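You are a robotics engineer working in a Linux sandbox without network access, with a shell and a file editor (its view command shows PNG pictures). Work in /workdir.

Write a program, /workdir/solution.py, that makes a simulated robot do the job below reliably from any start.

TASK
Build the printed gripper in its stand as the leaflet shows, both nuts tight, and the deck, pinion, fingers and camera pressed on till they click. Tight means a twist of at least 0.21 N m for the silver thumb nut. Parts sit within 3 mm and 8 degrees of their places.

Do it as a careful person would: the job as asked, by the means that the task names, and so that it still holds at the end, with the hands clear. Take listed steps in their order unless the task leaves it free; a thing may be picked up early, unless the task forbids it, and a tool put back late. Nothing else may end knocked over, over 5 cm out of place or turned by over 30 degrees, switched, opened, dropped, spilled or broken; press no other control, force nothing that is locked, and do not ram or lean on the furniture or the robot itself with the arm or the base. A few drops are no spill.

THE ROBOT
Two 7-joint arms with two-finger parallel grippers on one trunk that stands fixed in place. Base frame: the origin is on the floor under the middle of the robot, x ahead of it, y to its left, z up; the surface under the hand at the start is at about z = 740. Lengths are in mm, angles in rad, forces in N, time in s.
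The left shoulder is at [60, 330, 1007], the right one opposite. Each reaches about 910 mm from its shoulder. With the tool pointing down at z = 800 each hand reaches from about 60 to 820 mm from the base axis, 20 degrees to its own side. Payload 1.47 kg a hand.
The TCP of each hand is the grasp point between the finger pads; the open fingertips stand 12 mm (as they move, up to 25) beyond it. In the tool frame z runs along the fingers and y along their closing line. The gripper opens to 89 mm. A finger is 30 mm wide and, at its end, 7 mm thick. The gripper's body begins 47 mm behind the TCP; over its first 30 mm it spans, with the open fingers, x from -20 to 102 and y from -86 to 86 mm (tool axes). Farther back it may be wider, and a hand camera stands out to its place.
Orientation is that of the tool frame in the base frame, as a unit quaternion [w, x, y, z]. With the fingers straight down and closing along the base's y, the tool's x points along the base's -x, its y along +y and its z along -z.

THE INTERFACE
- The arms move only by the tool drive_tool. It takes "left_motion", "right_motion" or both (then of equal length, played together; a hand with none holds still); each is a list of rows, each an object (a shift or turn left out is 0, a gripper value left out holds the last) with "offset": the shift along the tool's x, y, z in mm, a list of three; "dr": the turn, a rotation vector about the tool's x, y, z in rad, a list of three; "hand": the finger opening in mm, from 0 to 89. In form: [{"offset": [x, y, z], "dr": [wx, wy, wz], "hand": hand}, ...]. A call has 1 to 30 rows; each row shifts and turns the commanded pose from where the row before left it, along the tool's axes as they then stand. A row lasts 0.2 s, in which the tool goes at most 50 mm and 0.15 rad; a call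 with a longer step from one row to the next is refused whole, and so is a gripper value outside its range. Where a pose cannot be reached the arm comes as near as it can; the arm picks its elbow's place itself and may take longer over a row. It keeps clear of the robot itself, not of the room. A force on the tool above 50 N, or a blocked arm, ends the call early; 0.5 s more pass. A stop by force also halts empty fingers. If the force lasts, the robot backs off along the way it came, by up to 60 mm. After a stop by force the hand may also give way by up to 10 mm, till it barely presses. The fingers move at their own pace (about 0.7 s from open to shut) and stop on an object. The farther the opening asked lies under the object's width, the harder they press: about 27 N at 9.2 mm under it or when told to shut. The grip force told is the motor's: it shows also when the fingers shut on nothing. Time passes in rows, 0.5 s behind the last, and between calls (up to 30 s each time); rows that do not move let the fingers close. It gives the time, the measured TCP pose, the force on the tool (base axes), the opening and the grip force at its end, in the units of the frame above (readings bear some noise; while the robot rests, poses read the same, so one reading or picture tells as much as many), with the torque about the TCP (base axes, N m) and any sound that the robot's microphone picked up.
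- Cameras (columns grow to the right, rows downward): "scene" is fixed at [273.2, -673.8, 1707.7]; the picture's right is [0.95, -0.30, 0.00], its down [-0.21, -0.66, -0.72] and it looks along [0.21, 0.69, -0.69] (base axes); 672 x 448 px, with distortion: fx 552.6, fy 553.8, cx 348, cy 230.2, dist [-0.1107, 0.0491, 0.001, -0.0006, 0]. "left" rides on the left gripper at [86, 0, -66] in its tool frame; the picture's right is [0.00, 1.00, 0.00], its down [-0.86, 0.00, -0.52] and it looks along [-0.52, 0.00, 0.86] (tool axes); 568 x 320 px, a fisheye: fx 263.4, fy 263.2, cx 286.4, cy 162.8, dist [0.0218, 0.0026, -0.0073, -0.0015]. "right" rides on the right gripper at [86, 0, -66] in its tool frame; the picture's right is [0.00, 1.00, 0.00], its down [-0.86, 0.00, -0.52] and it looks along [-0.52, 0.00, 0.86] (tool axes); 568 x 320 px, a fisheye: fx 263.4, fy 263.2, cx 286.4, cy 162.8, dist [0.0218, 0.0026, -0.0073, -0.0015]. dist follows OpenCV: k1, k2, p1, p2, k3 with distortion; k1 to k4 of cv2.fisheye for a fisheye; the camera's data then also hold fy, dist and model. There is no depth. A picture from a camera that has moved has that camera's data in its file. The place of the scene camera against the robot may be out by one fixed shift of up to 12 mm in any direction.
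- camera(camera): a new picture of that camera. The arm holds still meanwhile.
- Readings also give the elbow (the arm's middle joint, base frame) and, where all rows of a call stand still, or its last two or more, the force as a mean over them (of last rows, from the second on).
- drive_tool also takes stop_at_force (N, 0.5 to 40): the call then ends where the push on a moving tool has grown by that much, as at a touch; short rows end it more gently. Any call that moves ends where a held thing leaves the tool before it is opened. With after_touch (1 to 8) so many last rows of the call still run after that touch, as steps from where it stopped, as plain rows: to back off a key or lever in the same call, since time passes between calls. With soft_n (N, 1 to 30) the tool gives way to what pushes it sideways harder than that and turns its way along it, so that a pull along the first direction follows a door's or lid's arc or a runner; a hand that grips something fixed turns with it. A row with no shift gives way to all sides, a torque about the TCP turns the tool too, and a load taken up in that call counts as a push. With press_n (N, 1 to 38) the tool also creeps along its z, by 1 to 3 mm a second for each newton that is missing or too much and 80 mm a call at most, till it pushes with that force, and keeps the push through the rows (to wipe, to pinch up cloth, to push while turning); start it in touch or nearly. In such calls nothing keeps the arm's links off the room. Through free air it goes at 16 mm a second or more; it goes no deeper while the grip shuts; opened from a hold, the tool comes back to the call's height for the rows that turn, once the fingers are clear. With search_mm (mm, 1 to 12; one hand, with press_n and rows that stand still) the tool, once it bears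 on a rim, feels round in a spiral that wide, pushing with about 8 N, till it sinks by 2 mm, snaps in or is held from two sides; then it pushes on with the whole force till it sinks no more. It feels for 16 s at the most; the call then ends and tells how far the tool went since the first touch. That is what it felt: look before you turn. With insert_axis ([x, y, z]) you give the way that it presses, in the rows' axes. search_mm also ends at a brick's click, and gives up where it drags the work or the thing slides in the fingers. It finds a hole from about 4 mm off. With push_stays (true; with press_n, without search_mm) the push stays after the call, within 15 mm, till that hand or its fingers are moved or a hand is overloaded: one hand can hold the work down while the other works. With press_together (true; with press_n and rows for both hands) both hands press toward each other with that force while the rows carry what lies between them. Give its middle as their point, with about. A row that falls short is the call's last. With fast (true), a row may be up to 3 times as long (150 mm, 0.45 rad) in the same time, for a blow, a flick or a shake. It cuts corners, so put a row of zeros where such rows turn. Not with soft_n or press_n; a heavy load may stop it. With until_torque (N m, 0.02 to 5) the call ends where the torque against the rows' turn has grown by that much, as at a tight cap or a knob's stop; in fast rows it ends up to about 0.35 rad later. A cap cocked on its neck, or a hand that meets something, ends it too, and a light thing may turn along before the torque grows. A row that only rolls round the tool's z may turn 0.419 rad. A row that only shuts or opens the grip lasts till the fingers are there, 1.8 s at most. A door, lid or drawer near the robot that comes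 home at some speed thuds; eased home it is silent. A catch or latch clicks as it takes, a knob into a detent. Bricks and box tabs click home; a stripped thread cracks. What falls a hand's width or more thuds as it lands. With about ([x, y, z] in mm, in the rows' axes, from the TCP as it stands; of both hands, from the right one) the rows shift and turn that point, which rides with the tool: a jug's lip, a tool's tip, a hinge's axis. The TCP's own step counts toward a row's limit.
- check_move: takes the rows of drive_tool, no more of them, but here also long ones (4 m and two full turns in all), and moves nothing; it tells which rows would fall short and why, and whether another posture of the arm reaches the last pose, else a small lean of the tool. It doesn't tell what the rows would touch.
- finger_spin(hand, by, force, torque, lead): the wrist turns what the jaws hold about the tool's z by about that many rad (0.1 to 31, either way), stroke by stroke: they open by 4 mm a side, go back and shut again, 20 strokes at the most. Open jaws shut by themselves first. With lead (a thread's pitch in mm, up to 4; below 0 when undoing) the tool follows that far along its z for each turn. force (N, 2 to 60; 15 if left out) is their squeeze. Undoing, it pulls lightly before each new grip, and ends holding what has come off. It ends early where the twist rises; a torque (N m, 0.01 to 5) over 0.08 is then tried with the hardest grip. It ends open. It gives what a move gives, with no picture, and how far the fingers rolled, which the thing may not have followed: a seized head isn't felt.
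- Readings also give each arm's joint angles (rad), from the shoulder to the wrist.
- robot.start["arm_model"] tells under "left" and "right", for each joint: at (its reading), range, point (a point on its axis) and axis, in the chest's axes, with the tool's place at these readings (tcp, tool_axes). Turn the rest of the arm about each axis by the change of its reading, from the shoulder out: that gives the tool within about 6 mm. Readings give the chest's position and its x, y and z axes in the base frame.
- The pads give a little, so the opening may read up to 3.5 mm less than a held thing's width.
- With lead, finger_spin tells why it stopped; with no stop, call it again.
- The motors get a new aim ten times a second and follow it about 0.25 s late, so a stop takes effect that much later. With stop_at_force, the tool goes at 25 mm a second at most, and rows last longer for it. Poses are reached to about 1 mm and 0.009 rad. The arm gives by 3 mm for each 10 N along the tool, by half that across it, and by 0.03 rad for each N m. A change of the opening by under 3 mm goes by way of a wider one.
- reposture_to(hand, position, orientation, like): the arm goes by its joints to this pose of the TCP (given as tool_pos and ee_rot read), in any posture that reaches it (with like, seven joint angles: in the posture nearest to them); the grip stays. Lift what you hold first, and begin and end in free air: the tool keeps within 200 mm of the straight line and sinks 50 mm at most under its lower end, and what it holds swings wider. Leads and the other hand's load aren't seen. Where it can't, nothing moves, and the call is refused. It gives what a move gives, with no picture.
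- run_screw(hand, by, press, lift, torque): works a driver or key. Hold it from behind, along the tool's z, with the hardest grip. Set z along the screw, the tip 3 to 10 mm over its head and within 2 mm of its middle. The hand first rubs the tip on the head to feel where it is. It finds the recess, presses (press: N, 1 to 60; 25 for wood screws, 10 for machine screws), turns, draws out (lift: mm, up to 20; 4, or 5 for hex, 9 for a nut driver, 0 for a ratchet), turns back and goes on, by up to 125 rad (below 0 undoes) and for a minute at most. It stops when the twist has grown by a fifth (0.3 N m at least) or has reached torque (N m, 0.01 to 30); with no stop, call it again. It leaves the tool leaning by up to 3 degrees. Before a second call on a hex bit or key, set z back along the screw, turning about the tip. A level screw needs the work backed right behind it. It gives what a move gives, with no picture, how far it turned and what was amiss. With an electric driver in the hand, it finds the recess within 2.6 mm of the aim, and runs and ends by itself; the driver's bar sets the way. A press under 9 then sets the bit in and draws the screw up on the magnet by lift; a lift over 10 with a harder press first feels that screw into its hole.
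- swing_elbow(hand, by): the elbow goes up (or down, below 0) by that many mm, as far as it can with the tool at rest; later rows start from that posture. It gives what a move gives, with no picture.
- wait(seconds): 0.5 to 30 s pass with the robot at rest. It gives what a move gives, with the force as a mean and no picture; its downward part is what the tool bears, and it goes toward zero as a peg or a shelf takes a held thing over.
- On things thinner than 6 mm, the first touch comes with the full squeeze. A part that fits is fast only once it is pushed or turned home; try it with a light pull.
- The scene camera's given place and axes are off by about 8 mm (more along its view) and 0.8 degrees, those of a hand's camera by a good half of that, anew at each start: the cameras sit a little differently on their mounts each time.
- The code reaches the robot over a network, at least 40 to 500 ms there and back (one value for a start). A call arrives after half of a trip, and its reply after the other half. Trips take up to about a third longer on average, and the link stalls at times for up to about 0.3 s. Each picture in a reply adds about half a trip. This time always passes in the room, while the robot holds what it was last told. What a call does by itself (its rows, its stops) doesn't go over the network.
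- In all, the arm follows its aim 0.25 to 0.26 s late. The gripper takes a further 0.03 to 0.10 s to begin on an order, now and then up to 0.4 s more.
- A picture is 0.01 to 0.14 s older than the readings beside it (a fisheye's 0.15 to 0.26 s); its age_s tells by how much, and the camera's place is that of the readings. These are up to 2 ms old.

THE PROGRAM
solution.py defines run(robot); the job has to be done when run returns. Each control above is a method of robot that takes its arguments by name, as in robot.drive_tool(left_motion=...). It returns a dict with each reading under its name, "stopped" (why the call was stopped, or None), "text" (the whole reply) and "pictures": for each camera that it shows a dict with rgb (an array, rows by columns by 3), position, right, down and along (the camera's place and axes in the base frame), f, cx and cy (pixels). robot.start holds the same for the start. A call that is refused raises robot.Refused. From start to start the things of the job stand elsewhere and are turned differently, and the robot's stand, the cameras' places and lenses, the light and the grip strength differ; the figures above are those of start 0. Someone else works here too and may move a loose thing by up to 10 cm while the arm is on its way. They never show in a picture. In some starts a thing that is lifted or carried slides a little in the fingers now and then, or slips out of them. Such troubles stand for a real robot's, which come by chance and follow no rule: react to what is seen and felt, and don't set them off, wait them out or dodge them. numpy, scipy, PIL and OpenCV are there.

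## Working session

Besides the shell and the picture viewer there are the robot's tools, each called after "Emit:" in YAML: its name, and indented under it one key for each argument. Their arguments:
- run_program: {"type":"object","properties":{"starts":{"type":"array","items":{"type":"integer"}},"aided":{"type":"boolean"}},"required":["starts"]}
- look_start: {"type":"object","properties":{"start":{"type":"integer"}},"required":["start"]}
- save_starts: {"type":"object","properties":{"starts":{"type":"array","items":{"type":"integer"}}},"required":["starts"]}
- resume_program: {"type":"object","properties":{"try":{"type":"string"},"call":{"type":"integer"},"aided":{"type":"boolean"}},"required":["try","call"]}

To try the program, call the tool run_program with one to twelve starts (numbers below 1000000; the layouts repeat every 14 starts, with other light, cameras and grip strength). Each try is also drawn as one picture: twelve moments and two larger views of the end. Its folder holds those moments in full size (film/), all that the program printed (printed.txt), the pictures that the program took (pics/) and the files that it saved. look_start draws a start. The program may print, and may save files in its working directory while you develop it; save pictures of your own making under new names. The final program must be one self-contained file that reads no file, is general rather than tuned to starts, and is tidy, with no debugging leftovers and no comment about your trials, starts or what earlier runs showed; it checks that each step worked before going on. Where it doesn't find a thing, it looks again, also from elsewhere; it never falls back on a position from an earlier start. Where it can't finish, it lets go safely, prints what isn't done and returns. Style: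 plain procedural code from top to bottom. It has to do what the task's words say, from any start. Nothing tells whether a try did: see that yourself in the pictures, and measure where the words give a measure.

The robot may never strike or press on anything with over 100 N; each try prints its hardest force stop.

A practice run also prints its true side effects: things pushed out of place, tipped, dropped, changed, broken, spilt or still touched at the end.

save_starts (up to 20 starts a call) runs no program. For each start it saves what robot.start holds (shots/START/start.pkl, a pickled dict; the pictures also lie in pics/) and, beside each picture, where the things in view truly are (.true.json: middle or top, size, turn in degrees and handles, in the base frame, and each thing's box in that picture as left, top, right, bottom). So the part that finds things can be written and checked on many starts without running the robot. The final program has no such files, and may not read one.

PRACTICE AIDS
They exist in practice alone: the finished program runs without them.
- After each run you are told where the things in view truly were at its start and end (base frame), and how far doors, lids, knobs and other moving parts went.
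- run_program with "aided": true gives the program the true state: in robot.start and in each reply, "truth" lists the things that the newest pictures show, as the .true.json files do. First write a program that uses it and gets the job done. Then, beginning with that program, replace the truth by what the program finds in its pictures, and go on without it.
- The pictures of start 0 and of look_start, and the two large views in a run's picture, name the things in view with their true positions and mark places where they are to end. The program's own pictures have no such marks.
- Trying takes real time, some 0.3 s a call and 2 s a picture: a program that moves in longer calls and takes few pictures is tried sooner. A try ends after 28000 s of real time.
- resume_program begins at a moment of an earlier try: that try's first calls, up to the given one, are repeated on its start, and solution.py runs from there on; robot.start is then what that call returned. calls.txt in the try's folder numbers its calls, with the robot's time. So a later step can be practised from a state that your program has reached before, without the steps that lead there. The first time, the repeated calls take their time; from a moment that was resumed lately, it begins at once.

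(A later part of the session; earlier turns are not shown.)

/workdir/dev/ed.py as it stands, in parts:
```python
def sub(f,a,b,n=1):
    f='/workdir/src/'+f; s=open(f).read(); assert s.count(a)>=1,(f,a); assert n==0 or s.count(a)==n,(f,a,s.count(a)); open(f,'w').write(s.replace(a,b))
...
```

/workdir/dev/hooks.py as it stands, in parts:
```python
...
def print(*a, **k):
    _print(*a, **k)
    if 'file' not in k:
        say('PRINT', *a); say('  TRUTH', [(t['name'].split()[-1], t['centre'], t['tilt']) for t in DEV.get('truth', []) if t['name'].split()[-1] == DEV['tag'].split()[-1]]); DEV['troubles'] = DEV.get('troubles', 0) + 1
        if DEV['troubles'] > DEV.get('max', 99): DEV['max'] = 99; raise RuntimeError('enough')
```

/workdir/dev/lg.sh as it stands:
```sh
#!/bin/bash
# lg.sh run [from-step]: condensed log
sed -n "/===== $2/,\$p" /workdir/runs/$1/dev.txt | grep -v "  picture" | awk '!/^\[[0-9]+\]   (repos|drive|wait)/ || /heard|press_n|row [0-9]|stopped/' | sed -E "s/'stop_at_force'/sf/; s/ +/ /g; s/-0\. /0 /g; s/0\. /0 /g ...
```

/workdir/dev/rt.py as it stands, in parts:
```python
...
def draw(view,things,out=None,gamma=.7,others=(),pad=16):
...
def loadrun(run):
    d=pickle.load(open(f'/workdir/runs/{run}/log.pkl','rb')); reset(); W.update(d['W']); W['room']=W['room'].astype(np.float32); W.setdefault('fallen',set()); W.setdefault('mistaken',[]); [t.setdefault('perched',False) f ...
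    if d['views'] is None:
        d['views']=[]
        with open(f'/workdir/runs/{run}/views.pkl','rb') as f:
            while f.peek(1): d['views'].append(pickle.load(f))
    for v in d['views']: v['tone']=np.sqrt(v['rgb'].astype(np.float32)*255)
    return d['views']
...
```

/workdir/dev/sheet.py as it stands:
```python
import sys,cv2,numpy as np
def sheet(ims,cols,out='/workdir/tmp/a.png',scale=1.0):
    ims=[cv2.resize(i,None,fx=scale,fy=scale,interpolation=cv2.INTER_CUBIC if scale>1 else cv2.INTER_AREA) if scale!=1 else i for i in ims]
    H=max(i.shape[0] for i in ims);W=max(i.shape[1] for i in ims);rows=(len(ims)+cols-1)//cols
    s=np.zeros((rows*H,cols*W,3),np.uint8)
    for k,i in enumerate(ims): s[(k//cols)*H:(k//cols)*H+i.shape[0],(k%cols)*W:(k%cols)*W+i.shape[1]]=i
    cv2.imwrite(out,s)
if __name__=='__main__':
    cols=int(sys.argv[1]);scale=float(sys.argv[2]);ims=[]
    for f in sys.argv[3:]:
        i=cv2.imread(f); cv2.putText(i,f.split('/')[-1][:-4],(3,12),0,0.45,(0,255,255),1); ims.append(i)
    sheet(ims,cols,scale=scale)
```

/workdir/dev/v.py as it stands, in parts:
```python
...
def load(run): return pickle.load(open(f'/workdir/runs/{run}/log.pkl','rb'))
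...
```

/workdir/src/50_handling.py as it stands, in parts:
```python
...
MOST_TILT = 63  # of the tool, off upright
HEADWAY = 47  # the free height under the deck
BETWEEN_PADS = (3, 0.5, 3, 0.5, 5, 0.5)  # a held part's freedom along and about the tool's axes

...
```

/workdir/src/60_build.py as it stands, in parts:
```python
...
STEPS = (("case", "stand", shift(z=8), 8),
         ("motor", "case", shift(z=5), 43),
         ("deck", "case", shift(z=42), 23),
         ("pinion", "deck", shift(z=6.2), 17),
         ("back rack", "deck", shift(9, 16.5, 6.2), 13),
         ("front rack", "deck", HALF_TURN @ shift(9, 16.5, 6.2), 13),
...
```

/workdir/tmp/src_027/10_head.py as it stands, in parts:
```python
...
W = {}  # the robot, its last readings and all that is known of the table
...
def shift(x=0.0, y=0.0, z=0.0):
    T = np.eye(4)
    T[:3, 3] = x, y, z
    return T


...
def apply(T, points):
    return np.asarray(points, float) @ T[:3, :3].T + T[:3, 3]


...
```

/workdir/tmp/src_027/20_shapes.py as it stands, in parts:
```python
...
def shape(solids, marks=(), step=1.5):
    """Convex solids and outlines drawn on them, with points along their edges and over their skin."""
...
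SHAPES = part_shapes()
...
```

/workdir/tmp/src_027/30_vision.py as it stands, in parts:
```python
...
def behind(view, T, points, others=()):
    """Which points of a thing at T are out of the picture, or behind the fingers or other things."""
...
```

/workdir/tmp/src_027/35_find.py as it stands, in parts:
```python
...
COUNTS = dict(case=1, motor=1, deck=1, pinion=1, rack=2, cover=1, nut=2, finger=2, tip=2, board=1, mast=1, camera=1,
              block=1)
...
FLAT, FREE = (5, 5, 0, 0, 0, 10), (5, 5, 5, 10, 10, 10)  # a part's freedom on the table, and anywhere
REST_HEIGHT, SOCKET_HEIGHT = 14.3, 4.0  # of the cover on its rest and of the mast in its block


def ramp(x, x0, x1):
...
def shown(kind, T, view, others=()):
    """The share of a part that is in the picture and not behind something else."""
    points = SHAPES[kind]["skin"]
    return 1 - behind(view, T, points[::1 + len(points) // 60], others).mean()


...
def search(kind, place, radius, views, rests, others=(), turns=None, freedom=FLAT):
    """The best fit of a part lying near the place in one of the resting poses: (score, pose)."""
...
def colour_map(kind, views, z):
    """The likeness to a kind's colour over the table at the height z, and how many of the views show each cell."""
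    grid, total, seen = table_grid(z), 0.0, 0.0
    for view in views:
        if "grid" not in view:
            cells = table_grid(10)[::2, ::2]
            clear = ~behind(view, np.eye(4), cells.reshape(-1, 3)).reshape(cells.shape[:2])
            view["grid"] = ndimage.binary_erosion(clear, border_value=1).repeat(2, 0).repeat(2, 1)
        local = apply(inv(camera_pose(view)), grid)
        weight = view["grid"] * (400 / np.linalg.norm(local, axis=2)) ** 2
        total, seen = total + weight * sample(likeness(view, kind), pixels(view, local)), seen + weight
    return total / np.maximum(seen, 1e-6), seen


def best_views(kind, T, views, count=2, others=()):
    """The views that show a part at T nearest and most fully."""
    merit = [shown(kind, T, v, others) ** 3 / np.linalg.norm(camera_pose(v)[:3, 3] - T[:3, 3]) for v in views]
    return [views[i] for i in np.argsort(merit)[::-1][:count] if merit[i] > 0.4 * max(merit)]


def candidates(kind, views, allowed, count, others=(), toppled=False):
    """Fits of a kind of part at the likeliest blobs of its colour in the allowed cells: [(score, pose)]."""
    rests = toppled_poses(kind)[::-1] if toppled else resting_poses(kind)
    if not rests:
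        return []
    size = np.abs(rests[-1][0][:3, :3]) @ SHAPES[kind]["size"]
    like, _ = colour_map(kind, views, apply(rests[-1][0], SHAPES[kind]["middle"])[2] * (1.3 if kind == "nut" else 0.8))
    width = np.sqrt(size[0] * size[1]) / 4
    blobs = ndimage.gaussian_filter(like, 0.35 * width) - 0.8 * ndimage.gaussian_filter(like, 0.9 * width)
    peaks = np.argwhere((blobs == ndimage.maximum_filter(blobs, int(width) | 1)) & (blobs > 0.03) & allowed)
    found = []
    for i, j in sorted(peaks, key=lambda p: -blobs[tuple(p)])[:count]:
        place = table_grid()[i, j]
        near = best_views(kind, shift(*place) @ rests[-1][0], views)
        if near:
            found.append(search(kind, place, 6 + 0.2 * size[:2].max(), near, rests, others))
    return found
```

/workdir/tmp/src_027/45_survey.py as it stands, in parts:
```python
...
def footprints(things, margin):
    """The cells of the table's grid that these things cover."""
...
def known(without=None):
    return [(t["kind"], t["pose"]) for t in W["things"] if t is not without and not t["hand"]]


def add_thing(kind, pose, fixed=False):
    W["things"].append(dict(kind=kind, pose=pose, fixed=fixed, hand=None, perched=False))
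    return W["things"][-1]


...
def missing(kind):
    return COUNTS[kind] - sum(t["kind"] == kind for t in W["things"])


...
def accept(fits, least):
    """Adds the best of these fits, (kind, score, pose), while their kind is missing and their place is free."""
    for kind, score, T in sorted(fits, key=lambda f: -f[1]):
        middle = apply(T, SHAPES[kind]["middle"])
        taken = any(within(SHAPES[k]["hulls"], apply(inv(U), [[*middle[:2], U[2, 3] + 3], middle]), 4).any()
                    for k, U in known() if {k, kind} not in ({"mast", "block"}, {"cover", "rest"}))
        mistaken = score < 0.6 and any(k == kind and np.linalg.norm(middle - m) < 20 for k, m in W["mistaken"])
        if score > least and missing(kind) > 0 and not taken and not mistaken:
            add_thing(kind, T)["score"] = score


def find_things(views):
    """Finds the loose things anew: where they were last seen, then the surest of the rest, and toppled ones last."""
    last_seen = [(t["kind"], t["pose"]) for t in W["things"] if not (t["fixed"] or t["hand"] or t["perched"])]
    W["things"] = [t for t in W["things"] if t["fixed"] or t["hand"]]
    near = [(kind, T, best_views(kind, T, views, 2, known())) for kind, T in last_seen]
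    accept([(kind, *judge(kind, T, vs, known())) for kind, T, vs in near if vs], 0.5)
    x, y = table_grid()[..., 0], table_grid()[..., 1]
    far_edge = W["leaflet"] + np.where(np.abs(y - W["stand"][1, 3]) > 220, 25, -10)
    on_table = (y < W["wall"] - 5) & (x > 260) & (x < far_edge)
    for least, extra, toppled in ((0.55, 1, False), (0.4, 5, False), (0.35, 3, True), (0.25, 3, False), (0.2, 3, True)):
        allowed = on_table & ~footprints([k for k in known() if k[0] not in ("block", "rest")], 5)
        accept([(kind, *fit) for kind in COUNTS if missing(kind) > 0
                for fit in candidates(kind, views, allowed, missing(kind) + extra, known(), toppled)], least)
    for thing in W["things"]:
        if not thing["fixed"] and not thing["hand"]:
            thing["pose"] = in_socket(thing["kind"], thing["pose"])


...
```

```bash
cd /workdir; cat > dev/q1.py <<'E'
import glob,re,sys,collections
pat=sys.argv[1]; show=sys.argv[2:] 
T=collections.defaultdict(list)
for f in sorted(glob.glob(f'/workdir/runs/{pat}/dev.txt')):
    s=open(f).read()
    for part in s.split('===== ')[1:]:
        name=part.split('\n')[0]
        if 'SHIFTED' in part or 'DROP' in part: continue
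        L=part.split('\n'); seq=[]
        for i,l in enumerate(L):
            m=re.match(r'\[\d+\] off \[(.*)\]',l)
            if m:
                prev=L[i-1]; v=[float(x) for x in m[1].split()]
                if 'stop_at_force' in prev: seq.append([v])
                elif 'repos' in prev and seq: seq[-1].append(v)
        if seq:
            T[name.split()[-1]].append(len(seq))
            if name.split()[-1] in show and (len(seq)>1): print(f.split('/')[-2],name,' | '.join('>'.join('%.1f,%.1f,%.1f'%tuple(v) for v in a) for a in seq)[:300])
for k,v in T.items(): print(k,len(v),sorted(collections.Counter(v).items()))
E
python3 dev/q1.py '02[2-8]_*' mast rack pinion finger tip
```

```text
022_start14 mast 0.3,0.2,10.7>-0.5,0.4,9.7 | -0.2,0.1,10.4>-1.3,0.6,3.3>-0.6,0.1,-0.4
022_start16 mast 0.3,0.8,10.6>1.4,0.4,10.5 | 0.6,-1.3,10.3>2.0,-1.7,10.5 | -0.3,0.7,10.6>1.0,0.3,10.5 | 0.6,-0.8,10.6>1.2,-0.8,10.5 | 1.3,-0.5,10.6>1.8,-0.5,10.5 | -0.2,-0.3,10.2>1.7,-0.6,10.5 | 1.4,0.5,10.3>1.6,0.3,10.3 | 0.8,0.8,10.4>1.8,0.7,10.4 | 0.3,0.1,10.2>1.7,0.1,10.5 | -0.2,-0.5,10.4>0.7,-0.5,10.3 | -0.5,0.
022_start17 mast -0.1,-0.4,10.4>-0.8,-0.3,10.1 | -0.1,0.3,10.2>-1.4,0.7,0.0
022_start18 right tip 0.3,-0.4,20.5>0.4,-0.8,20.5 | -0.5,0.1,19.5>-2.5,0.2,8.0>-0.5,-0.6,-0.2
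022_start19 front rack 0.8,0.0,8.0>1.0,-0.2,6.7 | -1.0,-0.4,9.5>-1.1,-0.7,-1.9
022_start20 back rack 0.7,-0.5,7.4>1.0,-0.6,6.7 | -0.5,0.2,6.8>1.0,-0.2,6.9 | 1.2,1.1,5.9>1.1,0.4,-2.1
022_start24 mast 1.5,-0.5,11.8>2.5,-0.8,11.8 | -0.2,-0.6,10.7>-0.2,-0.1,-0.3
023_start20 back rack 0.7,0.0,12.4>3.2,-0.1,12.3 | -0.0,0.1,12.1>1.1,-0.5,12.6 | -1.0,-1.0,11.1>-0.5,-1.7,8.1>-0.9,-0.6,0.2
023_start20 mast -0.3,-0.7,10.6>-0.7,-0.4,9.1 | 1.0,-0.3,11.2>1.8,-0.4,11.1 | -0.0,0.3,10.3>-1.5,1.1,2.5>-0.9,0.6,-0.6
023_start23 right tip -0.2,-1.2,17.5>0.2,-1.4,17.4 | 0.1,-0.6,17.7>-0.0,-0.9,17.6 | 0.6,0.4,17.8>0.3,0.1,17.6 | -0.9,-0.1,17.7>-1.2,-0.3,17.5 | 0.0,0.3,18.0>-0.3,-0.9,17.7 | 0.2,-0.6,18.1>0.3,-1.0,18.0 | -0.4,-0.7,17.8>-1.0,-0.8,17.6 | -0.8,0.0,17.8>-1.1,-0.1,17.6 | 1.0,-0.3,17.7>0.3,-0.4,17.6 | -0.6,-0.5,17.8>-0.7,-0.8,
023_start23 mast 0.1,0.5,11.4>0.5,-0.1,11.0 | 0.1,-0.5,-0.2
023_start25 mast 0.7,0.1,12.1>1.6,-0.2,11.9 | -0.8,-0.5,0.2
023_start26 mast 0.2,-0.8,11.3>0.8,-1.1,10.8 | 0.6,-0.0,10.4>0.2,-0.0,-0.1
023_start28 mast 0.8,-0.4,11.5>1.5,-0.6,11.4 | -0.5,-0.0,-0.6
023_start29 right tip 0.0,0.2,18.1>1.2,-0.4,18.4 | 0.7,-1.1,18.1>1.5,-1.8,18.2 | -0.5,-0.5,18.2>0.9,-0.4,18.1 | 0.5,0.8,17.2>1.5,1.2,4.8>2.1,1.2,3.0>2.4,0.5,-1.9
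023_start29 mast -0.4,-0.4,11.3>-0.9,-0.5,10.2 | 0.1,0.1,11.5>-0.7,0.1,10.1 | 0.0,0.5,10.9>-0.5,0.0,10.4 | 1.3,-0.1,11.7>2.5,-1.0,11.8 | 0.8,-0.3,11.9>0.7,-0.2,11.9 | -1.1,0.3,10.5>-1.0,0.4,-0.3
024_start28 mast -0.1,-0.2,11.3>-1.1,0.1,9.7 | 1.4,1.0,11.7>2.5,0.7,11.6 | -0.6,0.3,-0.1
024_start29 left finger 1.0,-0.2,15.7>1.4,-0.1,15.3 | -1.1,0.4,0.3
024_start36 mast 0.5,-0.1,11.6>2.1,-0.5,11.7 | -0.3,-0.0,10.6>-0.9,0.4,10.5 | 0.4,1.2,11.6>2.0,0.6,11.6 | 0.3,-1.2,11.4>0.3,-1.0,10.9 | 0.1,-1.0,11.0>-0.2,-0.9,10.7 | 0.0,1.0,11.0>-0.3,0.6,10.5 | -0.9,-0.0,-0.3
024_start40 back rack 1.2,-0.0,12.3>3.6,0.3,12.0 | -0.1,0.2,-0.2
024_start41 right finger 1.4,-0.3,15.5>2.8,-1.5,15.0 | -0.5,0.3,15.4>1.9,-0.7,15.3 | 1.0,-0.8,14.4>1.7,-1.7,0.0
028_start46 right tip 0.9,0.3,22.0>0.3,0.2,21.7 | 0.0,-0.4,21.3>-1.4,-0.6,8.0>0.7,-1.5,1.6>1.0,-2.0,1.5>0.8,-2.1,1.5
028_start47 left tip 1.0,-0.0,1.1>2.1,-0.8,1.1>3.4,-1.0,0.9 | -0.1,0.1,21.5>1.3,0.2,20.8 | -0.0,-0.4,21.5>1.8,-1.3,20.9 | 0.6,1.1,21.2>1.9,0.7,21.1 | 0.2,0.6,20.1>2.4,0.5,1.1>3.4,0.0,1.1>3.3,-0.0,0.9
case 33 [(1, 33)]
motor 33 [(1, 33)]
deck 33 [(1, 33)]
pinion 32 [(1, 32)]
rack 59 [(1, 55), (2, 2), (3, 2)]
cover 31 [(1, 27), (2, 2), (3, 1), (84, 1)]
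nut 60 [(1, 43), (2, 11), (3, 3), (4, 1), (5, 1), (10, 1)]
finger 57 [(1, 55), (2, 1), (3, 1)]
tip 57 [(1, 52), (2, 2), (4, 1), (5, 1), (13, 1)]
board 30 [(1, 21), (2, 1), (3, 2), (4, 1), (5, 1), (9, 1), (10, 1), (13, 2)]
mast 30 [(1, 18), (2, 7), (3, 2), (6, 1), (7, 1), (13, 1)]
camera 30 [(1, 30)]
```

```bash
cd /workdir; grep -n "picture" runs/028_start42/dev.txt | awk -F'[][]' '$2>=320 && $2<=330' ; cd dev; i=$(grep "^\[328\]   picture" ../runs/028_start42/dev.txt | sed -E 's/.*picture ([0-9]+):.*/\1/'); cat > q2.py <<E
from rt import *
V=loadrun('028_start42'); v=V[$i]; W['things']=v['things']; t=[t for t in W['things'] if t['kind']=='pinion'][0]
print(shown('pinion',t['pose'],v,known(t)))
cv2.imwrite('/workdir/tmp/o.png',draw(v,[('pinion',t['pose'])]))
E
python3 q2.py
```

```text
285:[322]   picture 77:pinion
292:[328]   picture 78:pinion
0.0
```

View /workdir/tmp/o.png

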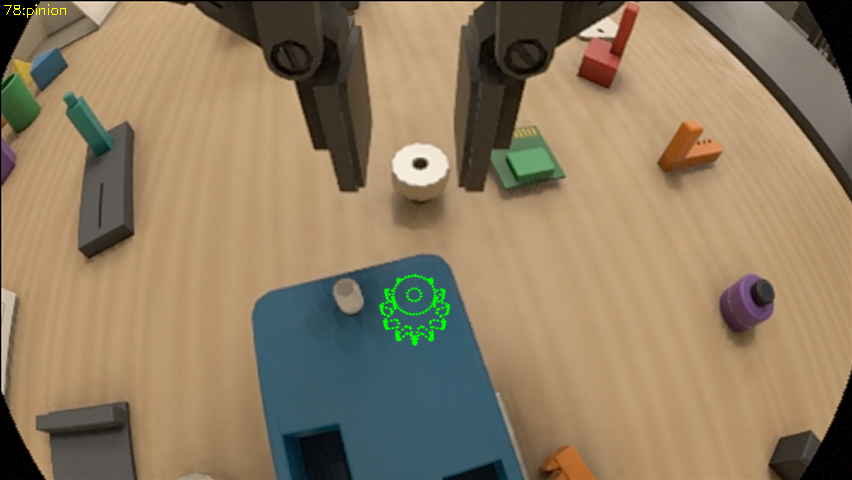

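```bash
cd /workdir; dev/lg.sh 028_start44 "back rack" 200 | grep -E "plan_fetch|study|PRINT|SLIDE|inspect|=====|TOUCH" | head -70
```

```text
[316] ===== back rack
[321] inspect rack 0.84 [551. 476.] lean 0 moved 0.6
[333] drive l n=23 {sf: 5} [624.1, 210.0, 836.2] F [-0.3, -0.2, 0.1] M [0.01, 0.05, -0.03] w 8.2 27.2 row 22: TOUCH 
[344] ===== front rack
[344] plan_fetch rack 4s ('left', 'tilt', 2, 'w', np.float64(8.3), 'to', array([490., 1.]), 'lean', 90)
[349] inspect rack 0.68 [568. 161.] lean 148 moved 2.4
[352] drive l n=8 {sf: 3} [536.2, 212.2, 786.1] F [-0.1, 0.1, 0.5] M [-0.04, 0.03, -0.03] w 15.8 0.0 row 3: TOUCH 
[353] SLIDE IN rack False 24 tilt 2
[354] PRINT front rack: the fingers did not shut on the rack
[400] study rack 7s 0.48 [562. 170 747.] lean 148 TRUE [([622.0, 232.0, 815.0], 0), ([562.0, 169.0, 748.0], 149)]
[400] plan_fetch rack 2s ('left', 'tilt', 13, 'w', np.float64(8.3), 'to', array([490., 1.]), 'lean', 90)
[404] PRINT front rack: the rack is not as it was
[450] study rack 6s 0.6 [562. 170 747.] lean 148 TRUE [([622.0, 232.0, 815.0], 0), ([562.0, 169.0, 748.0], 149)]
[450] plan_fetch rack 3s ('left', 'tilt', 2, 'w', np.float64(8.3), 'to', array([490., 1.]), 'lean', 90)
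[454] inspect rack 0.65 [567. 161.] lean 148 moved 0.4
[457] drive l n=8 {sf: 3} [535.0, 214.9, 785.6] F [0.1, 0.2, -0.4] M [0.02, -0.02, 0.02] w 15.5 0.0 row 2: TOUCH 
[458] SLIDE IN rack False 24 tilt 2
[459] PRINT front rack: the fingers did not shut on the rack
[505] study rack 6s 0.51 [562. 170 747.] lean 148 TRUE [([622.0, 232.0, 815.0], 0), ([562.0, 169.0, 748.0], 149)]
[505] plan_fetch rack 3s ('left', 'tilt', 2, 'w', np.float64(8.3), 'to', array([490., 1.]), 'lean', 90)
[509] inspect rack 0.63 [567. 162.] lean 148 moved 1.0
[512] drive l n=9 {sf: 3} [537.9, 211.8, 786.3] F [-0.4, 0.3, -0.1] M [0.01, -0.04, 0.01] w 15.2 0.1 row 4: TOUCH 
[513] SLIDE IN rack False 24 tilt 2
[514] PRINT front rack: the fingers did not shut on the rack
[560] study rack 6s 0.51 [562. 170 747.] lean 148 TRUE [([622.0, 232.0, 815.0], 0), ([562.0, 169.0, 748.0], 149)]
[560] plan_fetch rack 3s ('left', 'tilt', 2, 'w', np.float64(8.3), 'to', array([490., 1.]), 'lean', 90)
[564] inspect rack 0.62 [567. 162.] lean 148 moved 0.3
[571] SLIDE IN rack True 24 tilt 2
[590] study rack 5s 0.67 [488. 9. 747.] lean 148 TRUE [([622.0, 232.0, 815.0], 0), ([489.0, 8.0, 748.0], 149)]
[590] plan_fetch rack 1s ('left', 'tilt', 2, 'w', np.float64(12.8), 'to', array([480., 4.]), 'lean', 90)
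[594] inspect rack 0.83 [488. -1.] lean 148 moved 0.5
[607] drive l n=12 {sf: 3} [479.1, -0.3, 778.0] F [0.3, -0.3, 0.6] M [0.01, -0.01, -0.02] w 12.7 25.2 row 11: TOUCH 
[621] study rack 5s 0.64 [496. 31. 747.] lean 148 TRUE [([622.0, 232.0, 815.0], 0), ([496.0, 29.0, 748.0], 149)]
[621] plan_fetch rack 1s ('left', 'tilt', 2, 'w', np.float64(12.8), 'to', array([480., 4.]), 'lean', 90)
[625] inspect rack 0.82 [491. 22.] lean 148 moved 0.4
[638] drive l n=12 {sf: 3} [479.8, -0.8, 776.3] F [0.3, 0.0, 0.7] M [0.04, -0.02, 0.05] w 12.8 22.7 row 10: TOUCH 
[652] study rack 5s 0.67 [497. 31. 747.] lean 148 TRUE [([622.0, 232.0, 815.0], 0), ([497.0, 29.0, 748.0], 149)]
[652] plan_fetch rack 1s ('left', 'tilt', 2, 'w', np.float64(12.8), 'to', array([480., 4.]), 'lean', 90)
[656] inspect rack 0.84 [491. 21.] lean 148 moved 0.7
[669] drive l n=12 {sf: 3} [478.7, 0.1, 777.2] F [0.0, -0.3, 0.4] M [0.0, -0.01, -0.01] w 13.1 23.0 row 11: TOUCH 
[683] study rack 4s 0.66 [497. 34. 747.] lean 148 TRUE [([622.0, 232.0, 815.0], 0), ([497.0, 32.0, 748.0], 149)]
[683] plan_fetch rack 1s ('left', 'tilt', 2, 'w', np.float64(12.8), 'to', array([480., 4.]), 'lean', 90)
[687] inspect rack 0.85 [491. 24.] lean 148 moved 0.7
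[700] drive l n=12 {sf: 3} [478.9, 0.0, 777.6] F [0.0, 0.2, 1.1] M [0.03, -0.02, -0.01] w 12.9 23.7 row 12: TOUCH 
[714] study rack 4s 0.66 [495. 30 747.] lean 148 TRUE [([622.0, 232.0, 815.0], 0), ([495.0, 28.0, 748.0], 149)]
[714] plan_fetch rack 1s ('left', 'tilt', 2, 'w', np.float64(12.8), 'to', array([480., 4.]), 'lean', 90)
[718] inspect rack 0.84 [490 21.] lean 148 moved 0.7
[731] drive l n=12 {sf: 3} [479.4, -0.4, 776.9] F [1.2, -0.2, 0.6] M [0.02, -0.03, 0.0] w 12.8 24.5 row 11: TOUCH 
[745] study rack 4s 0.63 [497. 33. 747.] lean 148 TRUE [([622.0, 232.0, 815.0], 0), ([497.0, 31.0, 748.0], 149)]
[745] plan_fetch rack 1s ('left', 'tilt', 2, 'w', np.float64(12.8), 'to', array([480., 4.]), 'lean', 90)
[749] inspect rack 0.84 [492. 23.] lean 148 moved 0.8
[762] drive l n=12 {sf: 3} [480.1, 0.2, 777.0] F [0.4, -0.1, 1.5] M [-0.01, -0.02, 0.03] w 12.8 26.4 row 12: TOUCH 
[776] study rack 5s 0.64 [497. 31. 747.] lean 148 TRUE [([622.0, 232.0, 815.0], 0), ([497.0, 30.0, 748.0], 149)]
[776] plan_fetch rack 1s ('left', 'tilt', 2, 'w', np.float64(12.8), 'to', array([480., 4.]), 'lean', 90)
[780] inspect rack 0.83 [491. 22.] lean 148 moved 0.9
[793] drive l n=12 {sf: 3} [480.0, -0.3, 777.4] F [0.9, -0.2, 0.8] M [-0.01, -0.01, 0.03] w 12.8 23.8 row 10: TOUCH 
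[807] study rack 5s 0.64 [498. 32. 747.] lean 148 TRUE [([622.0, 232.0, 815.0], 0), ([498.0, 30.0, 748.0], 149)]
[807] PRINT front rack: the rack could not be taken
[852] study rack 5s 0.62 [497. 31. 747.] lean 148 TRUE [([622.0, 232.0, 815.0], 0), ([498.0, 30.0, 748.0], 149)]
[852] plan_fetch rack 1s ('left', 'tilt', 2, 'w', np.float64(12.8), 'to', array([480., 4.]), 'lean', 90)
[857] inspect rack 0.85 [492. 22.] lean 148 moved 0.5
[870] drive l n=12 {sf: 3} [479.5, 0.7, 777.2] F [0.9, -0.3, 1.3] M [0.03, 0.02, 0.03] w 13.1 23.3 row 11: TOUCH 
[884] study rack 5s 0.65 [496. 33. 747.] lean 148 TRUE [([622.0, 232.0, 815.0], 0), ([496.0, 31.0, 748.0], 149)]
[884] plan_fetch rack 1s ('left', 'tilt', 2, 'w', np.float64(12.8), 'to', array([480., 4.]), 'lean', 90)
[888] inspect rack 0.78 [491. 24.] lean 148 moved 0.7
[901] drive l n=12 {sf: 3} [479.3, 0.7, 777.4] F [1.2, -0.2, 0.7] M [-0.01, -0.03, -0.02] w 12.7 24.5 row 10: TOUCH 
[915] study rack 5s 0.67 [495. 30 747.] lean 148 TRUE [([622.0, 232.0, 815.0], 0), ([495.0, 28.0, 748.0], 149)]
[915] plan_fetch rack 1s ('left', 'tilt', 2, 'w', np.float64(12.8), 'to', array([480., 4.]), 'lean', 90)
[919] inspect rack 0.84 [489. 20.] lean 148 moved 0.7
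[932] drive l n=12 {sf: 3} [479.6, 0.8, 776.8] F [-1.1, 0.2, 0.7] M [-0.03, -0.01, 0.02] w 13.1 23.1 row 11: TOUCH 
```

```bash
cd /workdir; cp -r src tmp/src_028; cat dev/k5.py; dev/lg.sh 028_start45 "right nut" 330 | grep -E "found|study|PRINT|find_fallen|=====" | head -24; grep -E "picture|found|find_fallen" runs/028_start45/dev.txt | grep -B9 -E "found|find_fallen" | grep -E "found|find_fallen" -B1 | cut -c1-60 | head -40
```

```text
import rt
from rt import *
import time,sys,re
def cases(run):
    L=open(f'/workdir/runs/{run}/dev.txt').read().split('\n'); pics=[]; out=[]; tag=None
    for l in L:
        m=re.search(r'picture (\d+):(.*)',l)
        if m: pics.append(int(m[1])); tag=m[2]
        if '] find_fallen' in l and tag not in [o[1] for o in out]: out.append((pics[-6:],tag))
    return out
def trial(run, idx, name):
    V=loadrun(run); views=[V[i] for i in idx]; W['things']=[dict(t) for t in views[0]['things']]; others=known(); kind=kind_of(name); W['read']=pickle.load(open('/workdir/shots/0/start.pkl','rb'))
    st=[s for s in STEPS if s[0]==name][0]; goal=W['built'][st[1]]['pose']@st[2]
    rt.views_around=lambda *a: views
    t=time.time(); find_fallen(kind,goal); P=[t for t in W['things'] if t['perched']]
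    print(run,kind,f'{time.time()-t:.0f}s',[(round(p['score'],2),apply(p['pose'],SHAPES[kind]['middle']).round(),round(lean(p['pose']))) for p in P], [(t['centre'],t['tilt']) for t in views[-1]['truth'] if t['name'].endswith(kind)],flush=True)
    if P:
        t=time.time(); pl=plan_fetch(P[0],lambda P:True); print('   plan',pl and (pl['hand'],pl['width'],round(lean(P[0]['pose']@pl['grip']@DOWN)),six(inv(np.eye(4))@pl['grip']).round(),lean(pl['landing'][0])),f'{time.time()-t:.0f}s')
    return [draw(v,[(kind,p['pose']) for p in P],270,others=others) for v in views[:5]] if P else []
ims=[]
for run in sys.argv[1:]:
    for idx,name in cases(run): ims+=trial(run,idx,name)
sheet(ims,5,'/workdir/tmp/o.png')
[350] ===== right nut
[400] ===== left nut
[400] PRINT left nut: no nut was seen
[435] found 5s [('tip', [698.0, 88.0], 0, 0.74), ('finger', [492.0, 285.0], 0, 0.71), ('mast', [762.0, -114.0], 0, 0.68), ('block', [774.0, -84.0], 0, 0.66), ('board', [673.0, -30.0], 90, 0.66), ('camera', [763.0, -241.0], 0, 0.65), ('finger', [626.0, -118.0], 0, 0.61), ('tip', [546.0, 82.0], 0, 0.67), ('nut', [563.0, -325.0], 6
[446] study nut 2s 0.11 [ 577. -341. 754.] lean 90 TRUE [([575.0, 217.0, 751.0], 0), ([603.0, 66.0, 825.0], 0)]
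[457] study tip 3s 0.78 [698. 88. 753.] lean 0 TRUE [([546.0, 82.0, 752.0], 180), ([698.0, 89.0, 752.0], 0)]
[469] study tip 2s 0.69 [546. 81. 753.] lean 180 TRUE [([546.0, 82.0, 752.0], 180), ([698.0, 89.0, 752.0], 0)]
[488] find_fallen 12s [] TRUE [([575.0, 217.0, 751.0], 0), ([603.0, 66.0, 825.0], 0)]
[488] PRINT left nut: no nut was seen
[523] found 4s [('tip', [546.0, 81.0], 180, 0.79), ('finger', [626.0, -118.0], 0, 0.72), ('finger', [492.0, 285.0], 0, 0.7), ('tip', [698.0, 88.0], 0, 0.68), ('board', [673.0, -30.0], 90, 0.68), ('mast', [761.0, -114.0], 0, 0.63), ('block', [773.0, -84.0], 0, 0.63), ('camera', [763.0, -240.0], 0, 0.59)] missing ['nut']
[535] study tip 2s 0.67 [546. 81. 753.] lean 180 TRUE [([546.0, 82.0, 752.0], 180), ([698.0, 89.0, 752.0], 0)]
[554] find_fallen 12s [] TRUE [([575.0, 217.0, 751.0], 0), ([603.0, 66.0, 825.0], 0)]
[554] PRINT left nut: no nut was seen
[589] found 4s [('tip', [546.0, 82.0], 180, 0.84), ('tip', [698.0, 88.0], 0, 0.74), ('finger', [492.0, 285.0], 0, 0.7), ('mast', [761.0, -114.0], 0, 0.7), ('finger', [626.0, -118.0], 0, 0.66), ('block', [774.0, -84.0], 0, 0.65), ('board', [673.0, -30.0], 90, 0.65), ('camera', [763.0, -241.0], 0, 0.63), ('nut', [650.0, -385.0], 9
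[600] study nut 2s 0.05 [ 625. -388. 754.] lean 90 TRUE [([575.0, 217.0, 751.0], 0), ([603.0, 66.0, 825.0], 0)]
[613] study tip 2s 0.66 [546. 81. 753.] lean 180 TRUE [([546.0, 82.0, 752.0], 180), ([698.0, 89.0, 752.0], 0)]
[632] find_fallen 14s [] TRUE [([575.0, 217.0, 751.0], 0), ([603.0, 66.0, 825.0], 0)]
[632] PRINT left nut: no nut was seen
[667] found 4s [('tip', [546.0, 82.0], 180, 0.78), ('finger', [626.0, -118.0], 0, 0.73), ('tip', [697.0, 88.0], 0, 0.71), ('board', [673.0, -30.0], 90, 0.68), ('finger', [492.0, 285.0], 0, 0.66), ('mast', [762.0, -114.0], 0, 0.64), ('block', [773.0, -84.0], 0, 0.64), ('camera', [763.0, -240.0], 0, 0.58), ('nut', [630.0, -339.0],
[678] study nut 2s 0.12 [ 605. -333. 754.] lean 90 TRUE [([575.0, 217.0, 751.0], 0), ([603.0, 66.0, 825.0], 0)]
[691] study tip 2s 0.65 [546. 81. 753.] lean 180 TRUE [([546.0, 82.0, 752.0], 180), ([698.0, 89.0, 752.0], 0)]
[710] find_fallen 15s [] TRUE [([575.0, 217.0, 751.0], 0), ([603.0, 66.0, 825.0], 0)]
[710] PRINT left nut: no nut was seen
[745] found 4s [('tip', [546.0, 82.0], 180, 0.85), ('tip', [698.0, 88.0], 0, 0.73), ('finger', [492.0, 285.0], 0, 0.71), ('block', [774.0, -84.0], 0, 0.65), ('mast', [761.0, -114.0], 0, 0.65), ('board', [673.0, -30.0], 90, 0.64), ('finger', [626.0, -118.0], 0, 0.63), ('camera', [763.0, -240.0], 0, 0.63)] missing ['nut']
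[59]   picture 18:ready
[59] found 7s [('deck', [736.0, 331.0], 0, 0.78), ('cover', 
--
[170]   picture 43:deck
[170] found 1s [('deck', [736.0, 331.0], 0, 0.77), ('cover',
--
[435]   picture 97:left nut
[435] found 5s [('tip', [698.0, 88.0], 0, 0.74), ('finger', 
--
[488]   picture 112:left nut
[488] find_fallen 12s [] TRUE [([575.0, 217.0, 751.0], 0), (
--
[523]   picture 121:left nut
[523] found 4s [('tip', [546.0, 81.0], 180, 0.79), ('finger'
--
[554]   picture 130:left nut
[554] find_fallen 12s [] TRUE [([575.0, 217.0, 751.0], 0), (
--
[589]   picture 139:left nut
[589] found 4s [('tip', [546.0, 82.0], 180, 0.84), ('tip', [
--
[632]   picture 151:left nut
[632] find_fallen 14s [] TRUE [([575.0, 217.0, 751.0], 0), (
--
[667]   picture 160:left nut
[667] found 4s [('tip', [546.0, 82.0], 180, 0.78), ('finger'
--
[710]   picture 172:left nut
[710] find_fallen 15s [] TRUE [([575.0, 217.0, 751.0], 0), (
--
[745]   picture 181:left nut
[745] found 4s [('tip', [546.0, 82.0], 180, 0.85), ('tip', [
--
[776]   picture 190:left nut
[776] find_fallen 15s [] TRUE [([575.0, 217.0, 751.0], 0), (
--
[811]   picture 199:left nut
[811] found 4s [('tip', [546.0, 81.0], 180, 0.78), ('finger'
--
[842]   picture 208:left nut
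```

```bash
cd /workdir/dev; cat > /tmp/e1.py <<'E'
from ed import *
sub('35_find.py','''            clear = ~behind(view, np.eye(4), cells.reshape(-1, 3)).reshape(cells.shape[:2])
''','''            built = [(t["kind"], t["pose"]) for name, t in W["built"].items() if name != "stand"]
            clear = ~behind(view, np.eye(4), cells.reshape(-1, 3), built).reshape(cells.shape[:2])
''')
sub('35_find.py','''near = best_views(kind, shift(*place) @ rests[-1][0], views)''','''near = best_views(kind, shift(*place) @ rests[-1][0], views, 2, others)''')
sub('45_survey.py','''def add_thing(''','''def low_things():
    """The known things but for those that a part can lie under."""
    return [(kind, T) for kind, T in known() if apply(T, SHAPES[kind]["corners"])[:, 2].min() < W["table"] + HEADWAY]


def add_thing(''')
sub('45_survey.py','''for k, U in known() if {k, kind} not in''','''for k, U in low_things() if {k, kind} not in''')
sub('45_survey.py','''footprints([k for k in known() if k[0]''','''footprints([k for k in low_things() if k[0]''')
sub('50_handling.py','''HEADWAY = 47  # the free height under the deck
''','')
sub('35_find.py','''of the mast in its block
''','''of the mast in its block
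HEADWAY = 47  # the free height under the deck
''')
E
PYTHONPATH=. python3 /tmp/e1.py
cat > q3.py <<'E'
"""replay all later surveys of runs: q3.py run..."""
import rt
from rt import *
import sys,re,time
def surveys(run):
    pics=[]; out=[]
    for l in open(f'/workdir/runs/{run}/dev.txt'):
        m=re.search(r'picture (\d+):(.*)',l)
        if m: pics.append(int(m[1])); tag=m[2]
        if 'PRINT' in l: pics=[]
        if '] found' in l and tag!='ready' and [o[1] for o in out].count(tag)<2: out.append((pics[-9:],tag))
    return out
for run in sys.argv[1:]:
    V=loadrun(run); W['read']=pickle.load(open('/workdir/shots/0/start.pkl','rb')); built=dict(W['built'])
    for idx,tag in surveys(run):
        views=[V[i] for i in idx]; W['things']=[dict(t) for t in views[-1]['things']]; W['mistaken']=[]
        names=[s[0] for s in STEPS]; W['built']={n:t for n,t in built.items() if n=='stand' or names.index(n)<names.index(tag)}
        t=time.time(); find_things(views); tr={(x['name'].split()[-1],tuple(x['centre'])):x for v in views for x in v['truth'] or []}
        bad=[]
        for x in W['things']:
            if x['fixed'] or x['hand'] or x['kind']=='block': continue
            m=apply(x['pose'],SHAPES[x['kind']]['middle']); d=min([np.linalg.norm(m-c) for k,c in tr if k==x['kind']],default=999)
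            if d>6: bad.append((x['kind'],m.round().tolist(),round(float(x['score']),2)))
        print(run,tag,f'{time.time()-t:.0f}s','missing',[k for k in COUNTS if missing(k)],'wrong',bad,flush=True)
E
python3 q3.py 028_start42 028_start43 028_start45 & python3 q3.py 028_start44 028_start46 028_start47; wait
```

```text
028_start42 deck 1s missing [] wrong []
028_start42 pinion 2s missing [] wrong []
028_start42 pinion 1s missing [] wrong []
028_start43 motor 1s missing [] wrong []
028_start44 pinion 6s missing [] wrong []
028_start44 front rack 1s missing [] wrong []
028_start44 front rack 0s missing [] wrong []
028_start43 left nut 2s missing [] wrong []
028_start44 right tip 2s missing [] wrong []
028_start45 deck 1s missing [] wrong []
028_start44 board 2s missing [] wrong []
028_start44 camera 0s missing [] wrong []
028_start45 left nut 2s missing [] wrong []
028_start45 left nut 2s missing [] wrong []
028_start46 pinion 2s missing [] wrong []
028_start46 board 2s missing [] wrong []
028_start47 case 25s missing [] wrong [('case', [581.0, -245.0, 768.0], 0.23)]
028_start47 case 13s missing [] wrong []
028_start47 left finger 5s missing [] wrong []
028_start47 board 2s missing [] wrong []
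```

```bash
cd /workdir; for s in 42 43 45; do grep PRINT runs/028_start$s/dev.txt | head -2; done; dev/lg.sh 028_start47 case 260 | sed -n '1,/===== motor/p' | grep -E "plan_fetch|study|PRINT|SLI|inspect|=====|LOST|TRUTH|found|fallen"
```

```text
[257] PRINT pinion: no pinion was seen
[328] PRINT pinion: the pinion is not as it was
[125] PRINT motor: the motor is not as it was
[417] PRINT left nut: no nut was seen
[400] PRINT left nut: no nut was seen
[488] PRINT left nut: no nut was seen
[59] ===== case
[59] plan_fetch cover 1s ('left', 'tilt', 10, 'w', 54, 'to', array([ 430., -160.]), 'lean', 0)
[64] inspect cover 0.69 [788. 104.] lean 0 moved 1.1
[77] plan_fetch nut 1s ('left', 'tilt', 15, 'w', 28, 'to', array([550., -40.]), 'lean', 0)
[81] inspect nut 0.56 [721. 42.] lean 0 moved 0.4
[94] plan_fetch tip 0s ('right', 'tilt', 0, 'w', 22.7, 'to', array([370., 20.]), 'lean', 0)
[99] inspect tip 0.89 [715. -42.] lean 0 moved 0.8
[108] SLID tip [0 -0.1 -1.8 0 0 0 ]
[112] plan_fetch board 0s ('left', 'tilt', 15, 'w', 36, 'to', array([ 547., -110.]), 'lean', 90)
[117] inspect board 0.69 [638. 287.] lean 90 moved 0.8
[134] inspect case 0.6 [461. 174.] lean 0 moved 0.2
[141] LOST reposture_to the case slipped out of the fingers None [587.8, 143.9, 855.5] [260.1, -369.8, 930.4] 243.3
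[141] PRINT case: the case slipped out of the fingers
[141] TRUTH [('case', [461.0, 175.0, 834.0], 0)]
[176] found 25s [('deck', [747.0, 355.0], 0, 0.81), ('board', [547.0, -110.0], 90, 0.72), ('tip', [693.0, -132.0], 0, 0.7), ('nut', [549.0, -40.0], 0, 0.68), ('pinion', [586.0, 411.0], 0, 0.68), ('nut', [627.0, 8.0], 0, 0.67), ('block', [791.0, -100.0], 0, 0.6
[187] study case 7s 0.15 [ 570 -238. 764.] lean 165 TRUE [([432.0, 128.0, 762.0], 90)]
[207] find_fallen 39s [] TRUE [([432.0, 128.0, 762.0], 90)]
[207] PRINT case: no case was seen
[207] TRUTH [('case', [432.0, 128.0, 762.0], 90)]
[242] found 11s [('cover', [427.0, -159.0], 0, 0.82), ('board', [548.0, -110.0], 90, 0.78), ('deck', [747.0, 355.0], 0, 0.76), ('mast', [796.0, -133.0], 0, 0.7), ('camera', [693.0, 177.0], 0, 0.68), ('rack', [398.0, 356.0], 0, 0.67), ('nut', [627.0, 8.0], 0, 0
[252] study case 5s 0.58 [432. 127. 762.] lean 90 TRUE [([432.0, 128.0, 762.0], 90)]
[252] plan_fetch case 1s ('left', 'tilt', 30, 'w', np.float64(56.0), 'to', array([470., 260.]), 'lean', 0)
[256] inspect case 0.6 [434. 150.] lean 90 moved 0.2
[282] study case 7s 0.63 [449. 248. 764.] lean 0 TRUE [([449.0, 249.0, 764.0], 0)]
[282] plan_fetch case 0s ('left', 'tilt', 0, 'w', 56, 'to', array([470., 260.]), 'lean', 0)
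[286] inspect case 0.66 [449. 248.] lean 0 moved 0.2
[311] study case 5s 0.65 [470 260 764.] lean 0 TRUE [([470.0, 262.0, 764.0], 0)]
[315] inspect case 0.62 [470 261.] lean 0 moved 0.6
[338] ===== motor
```

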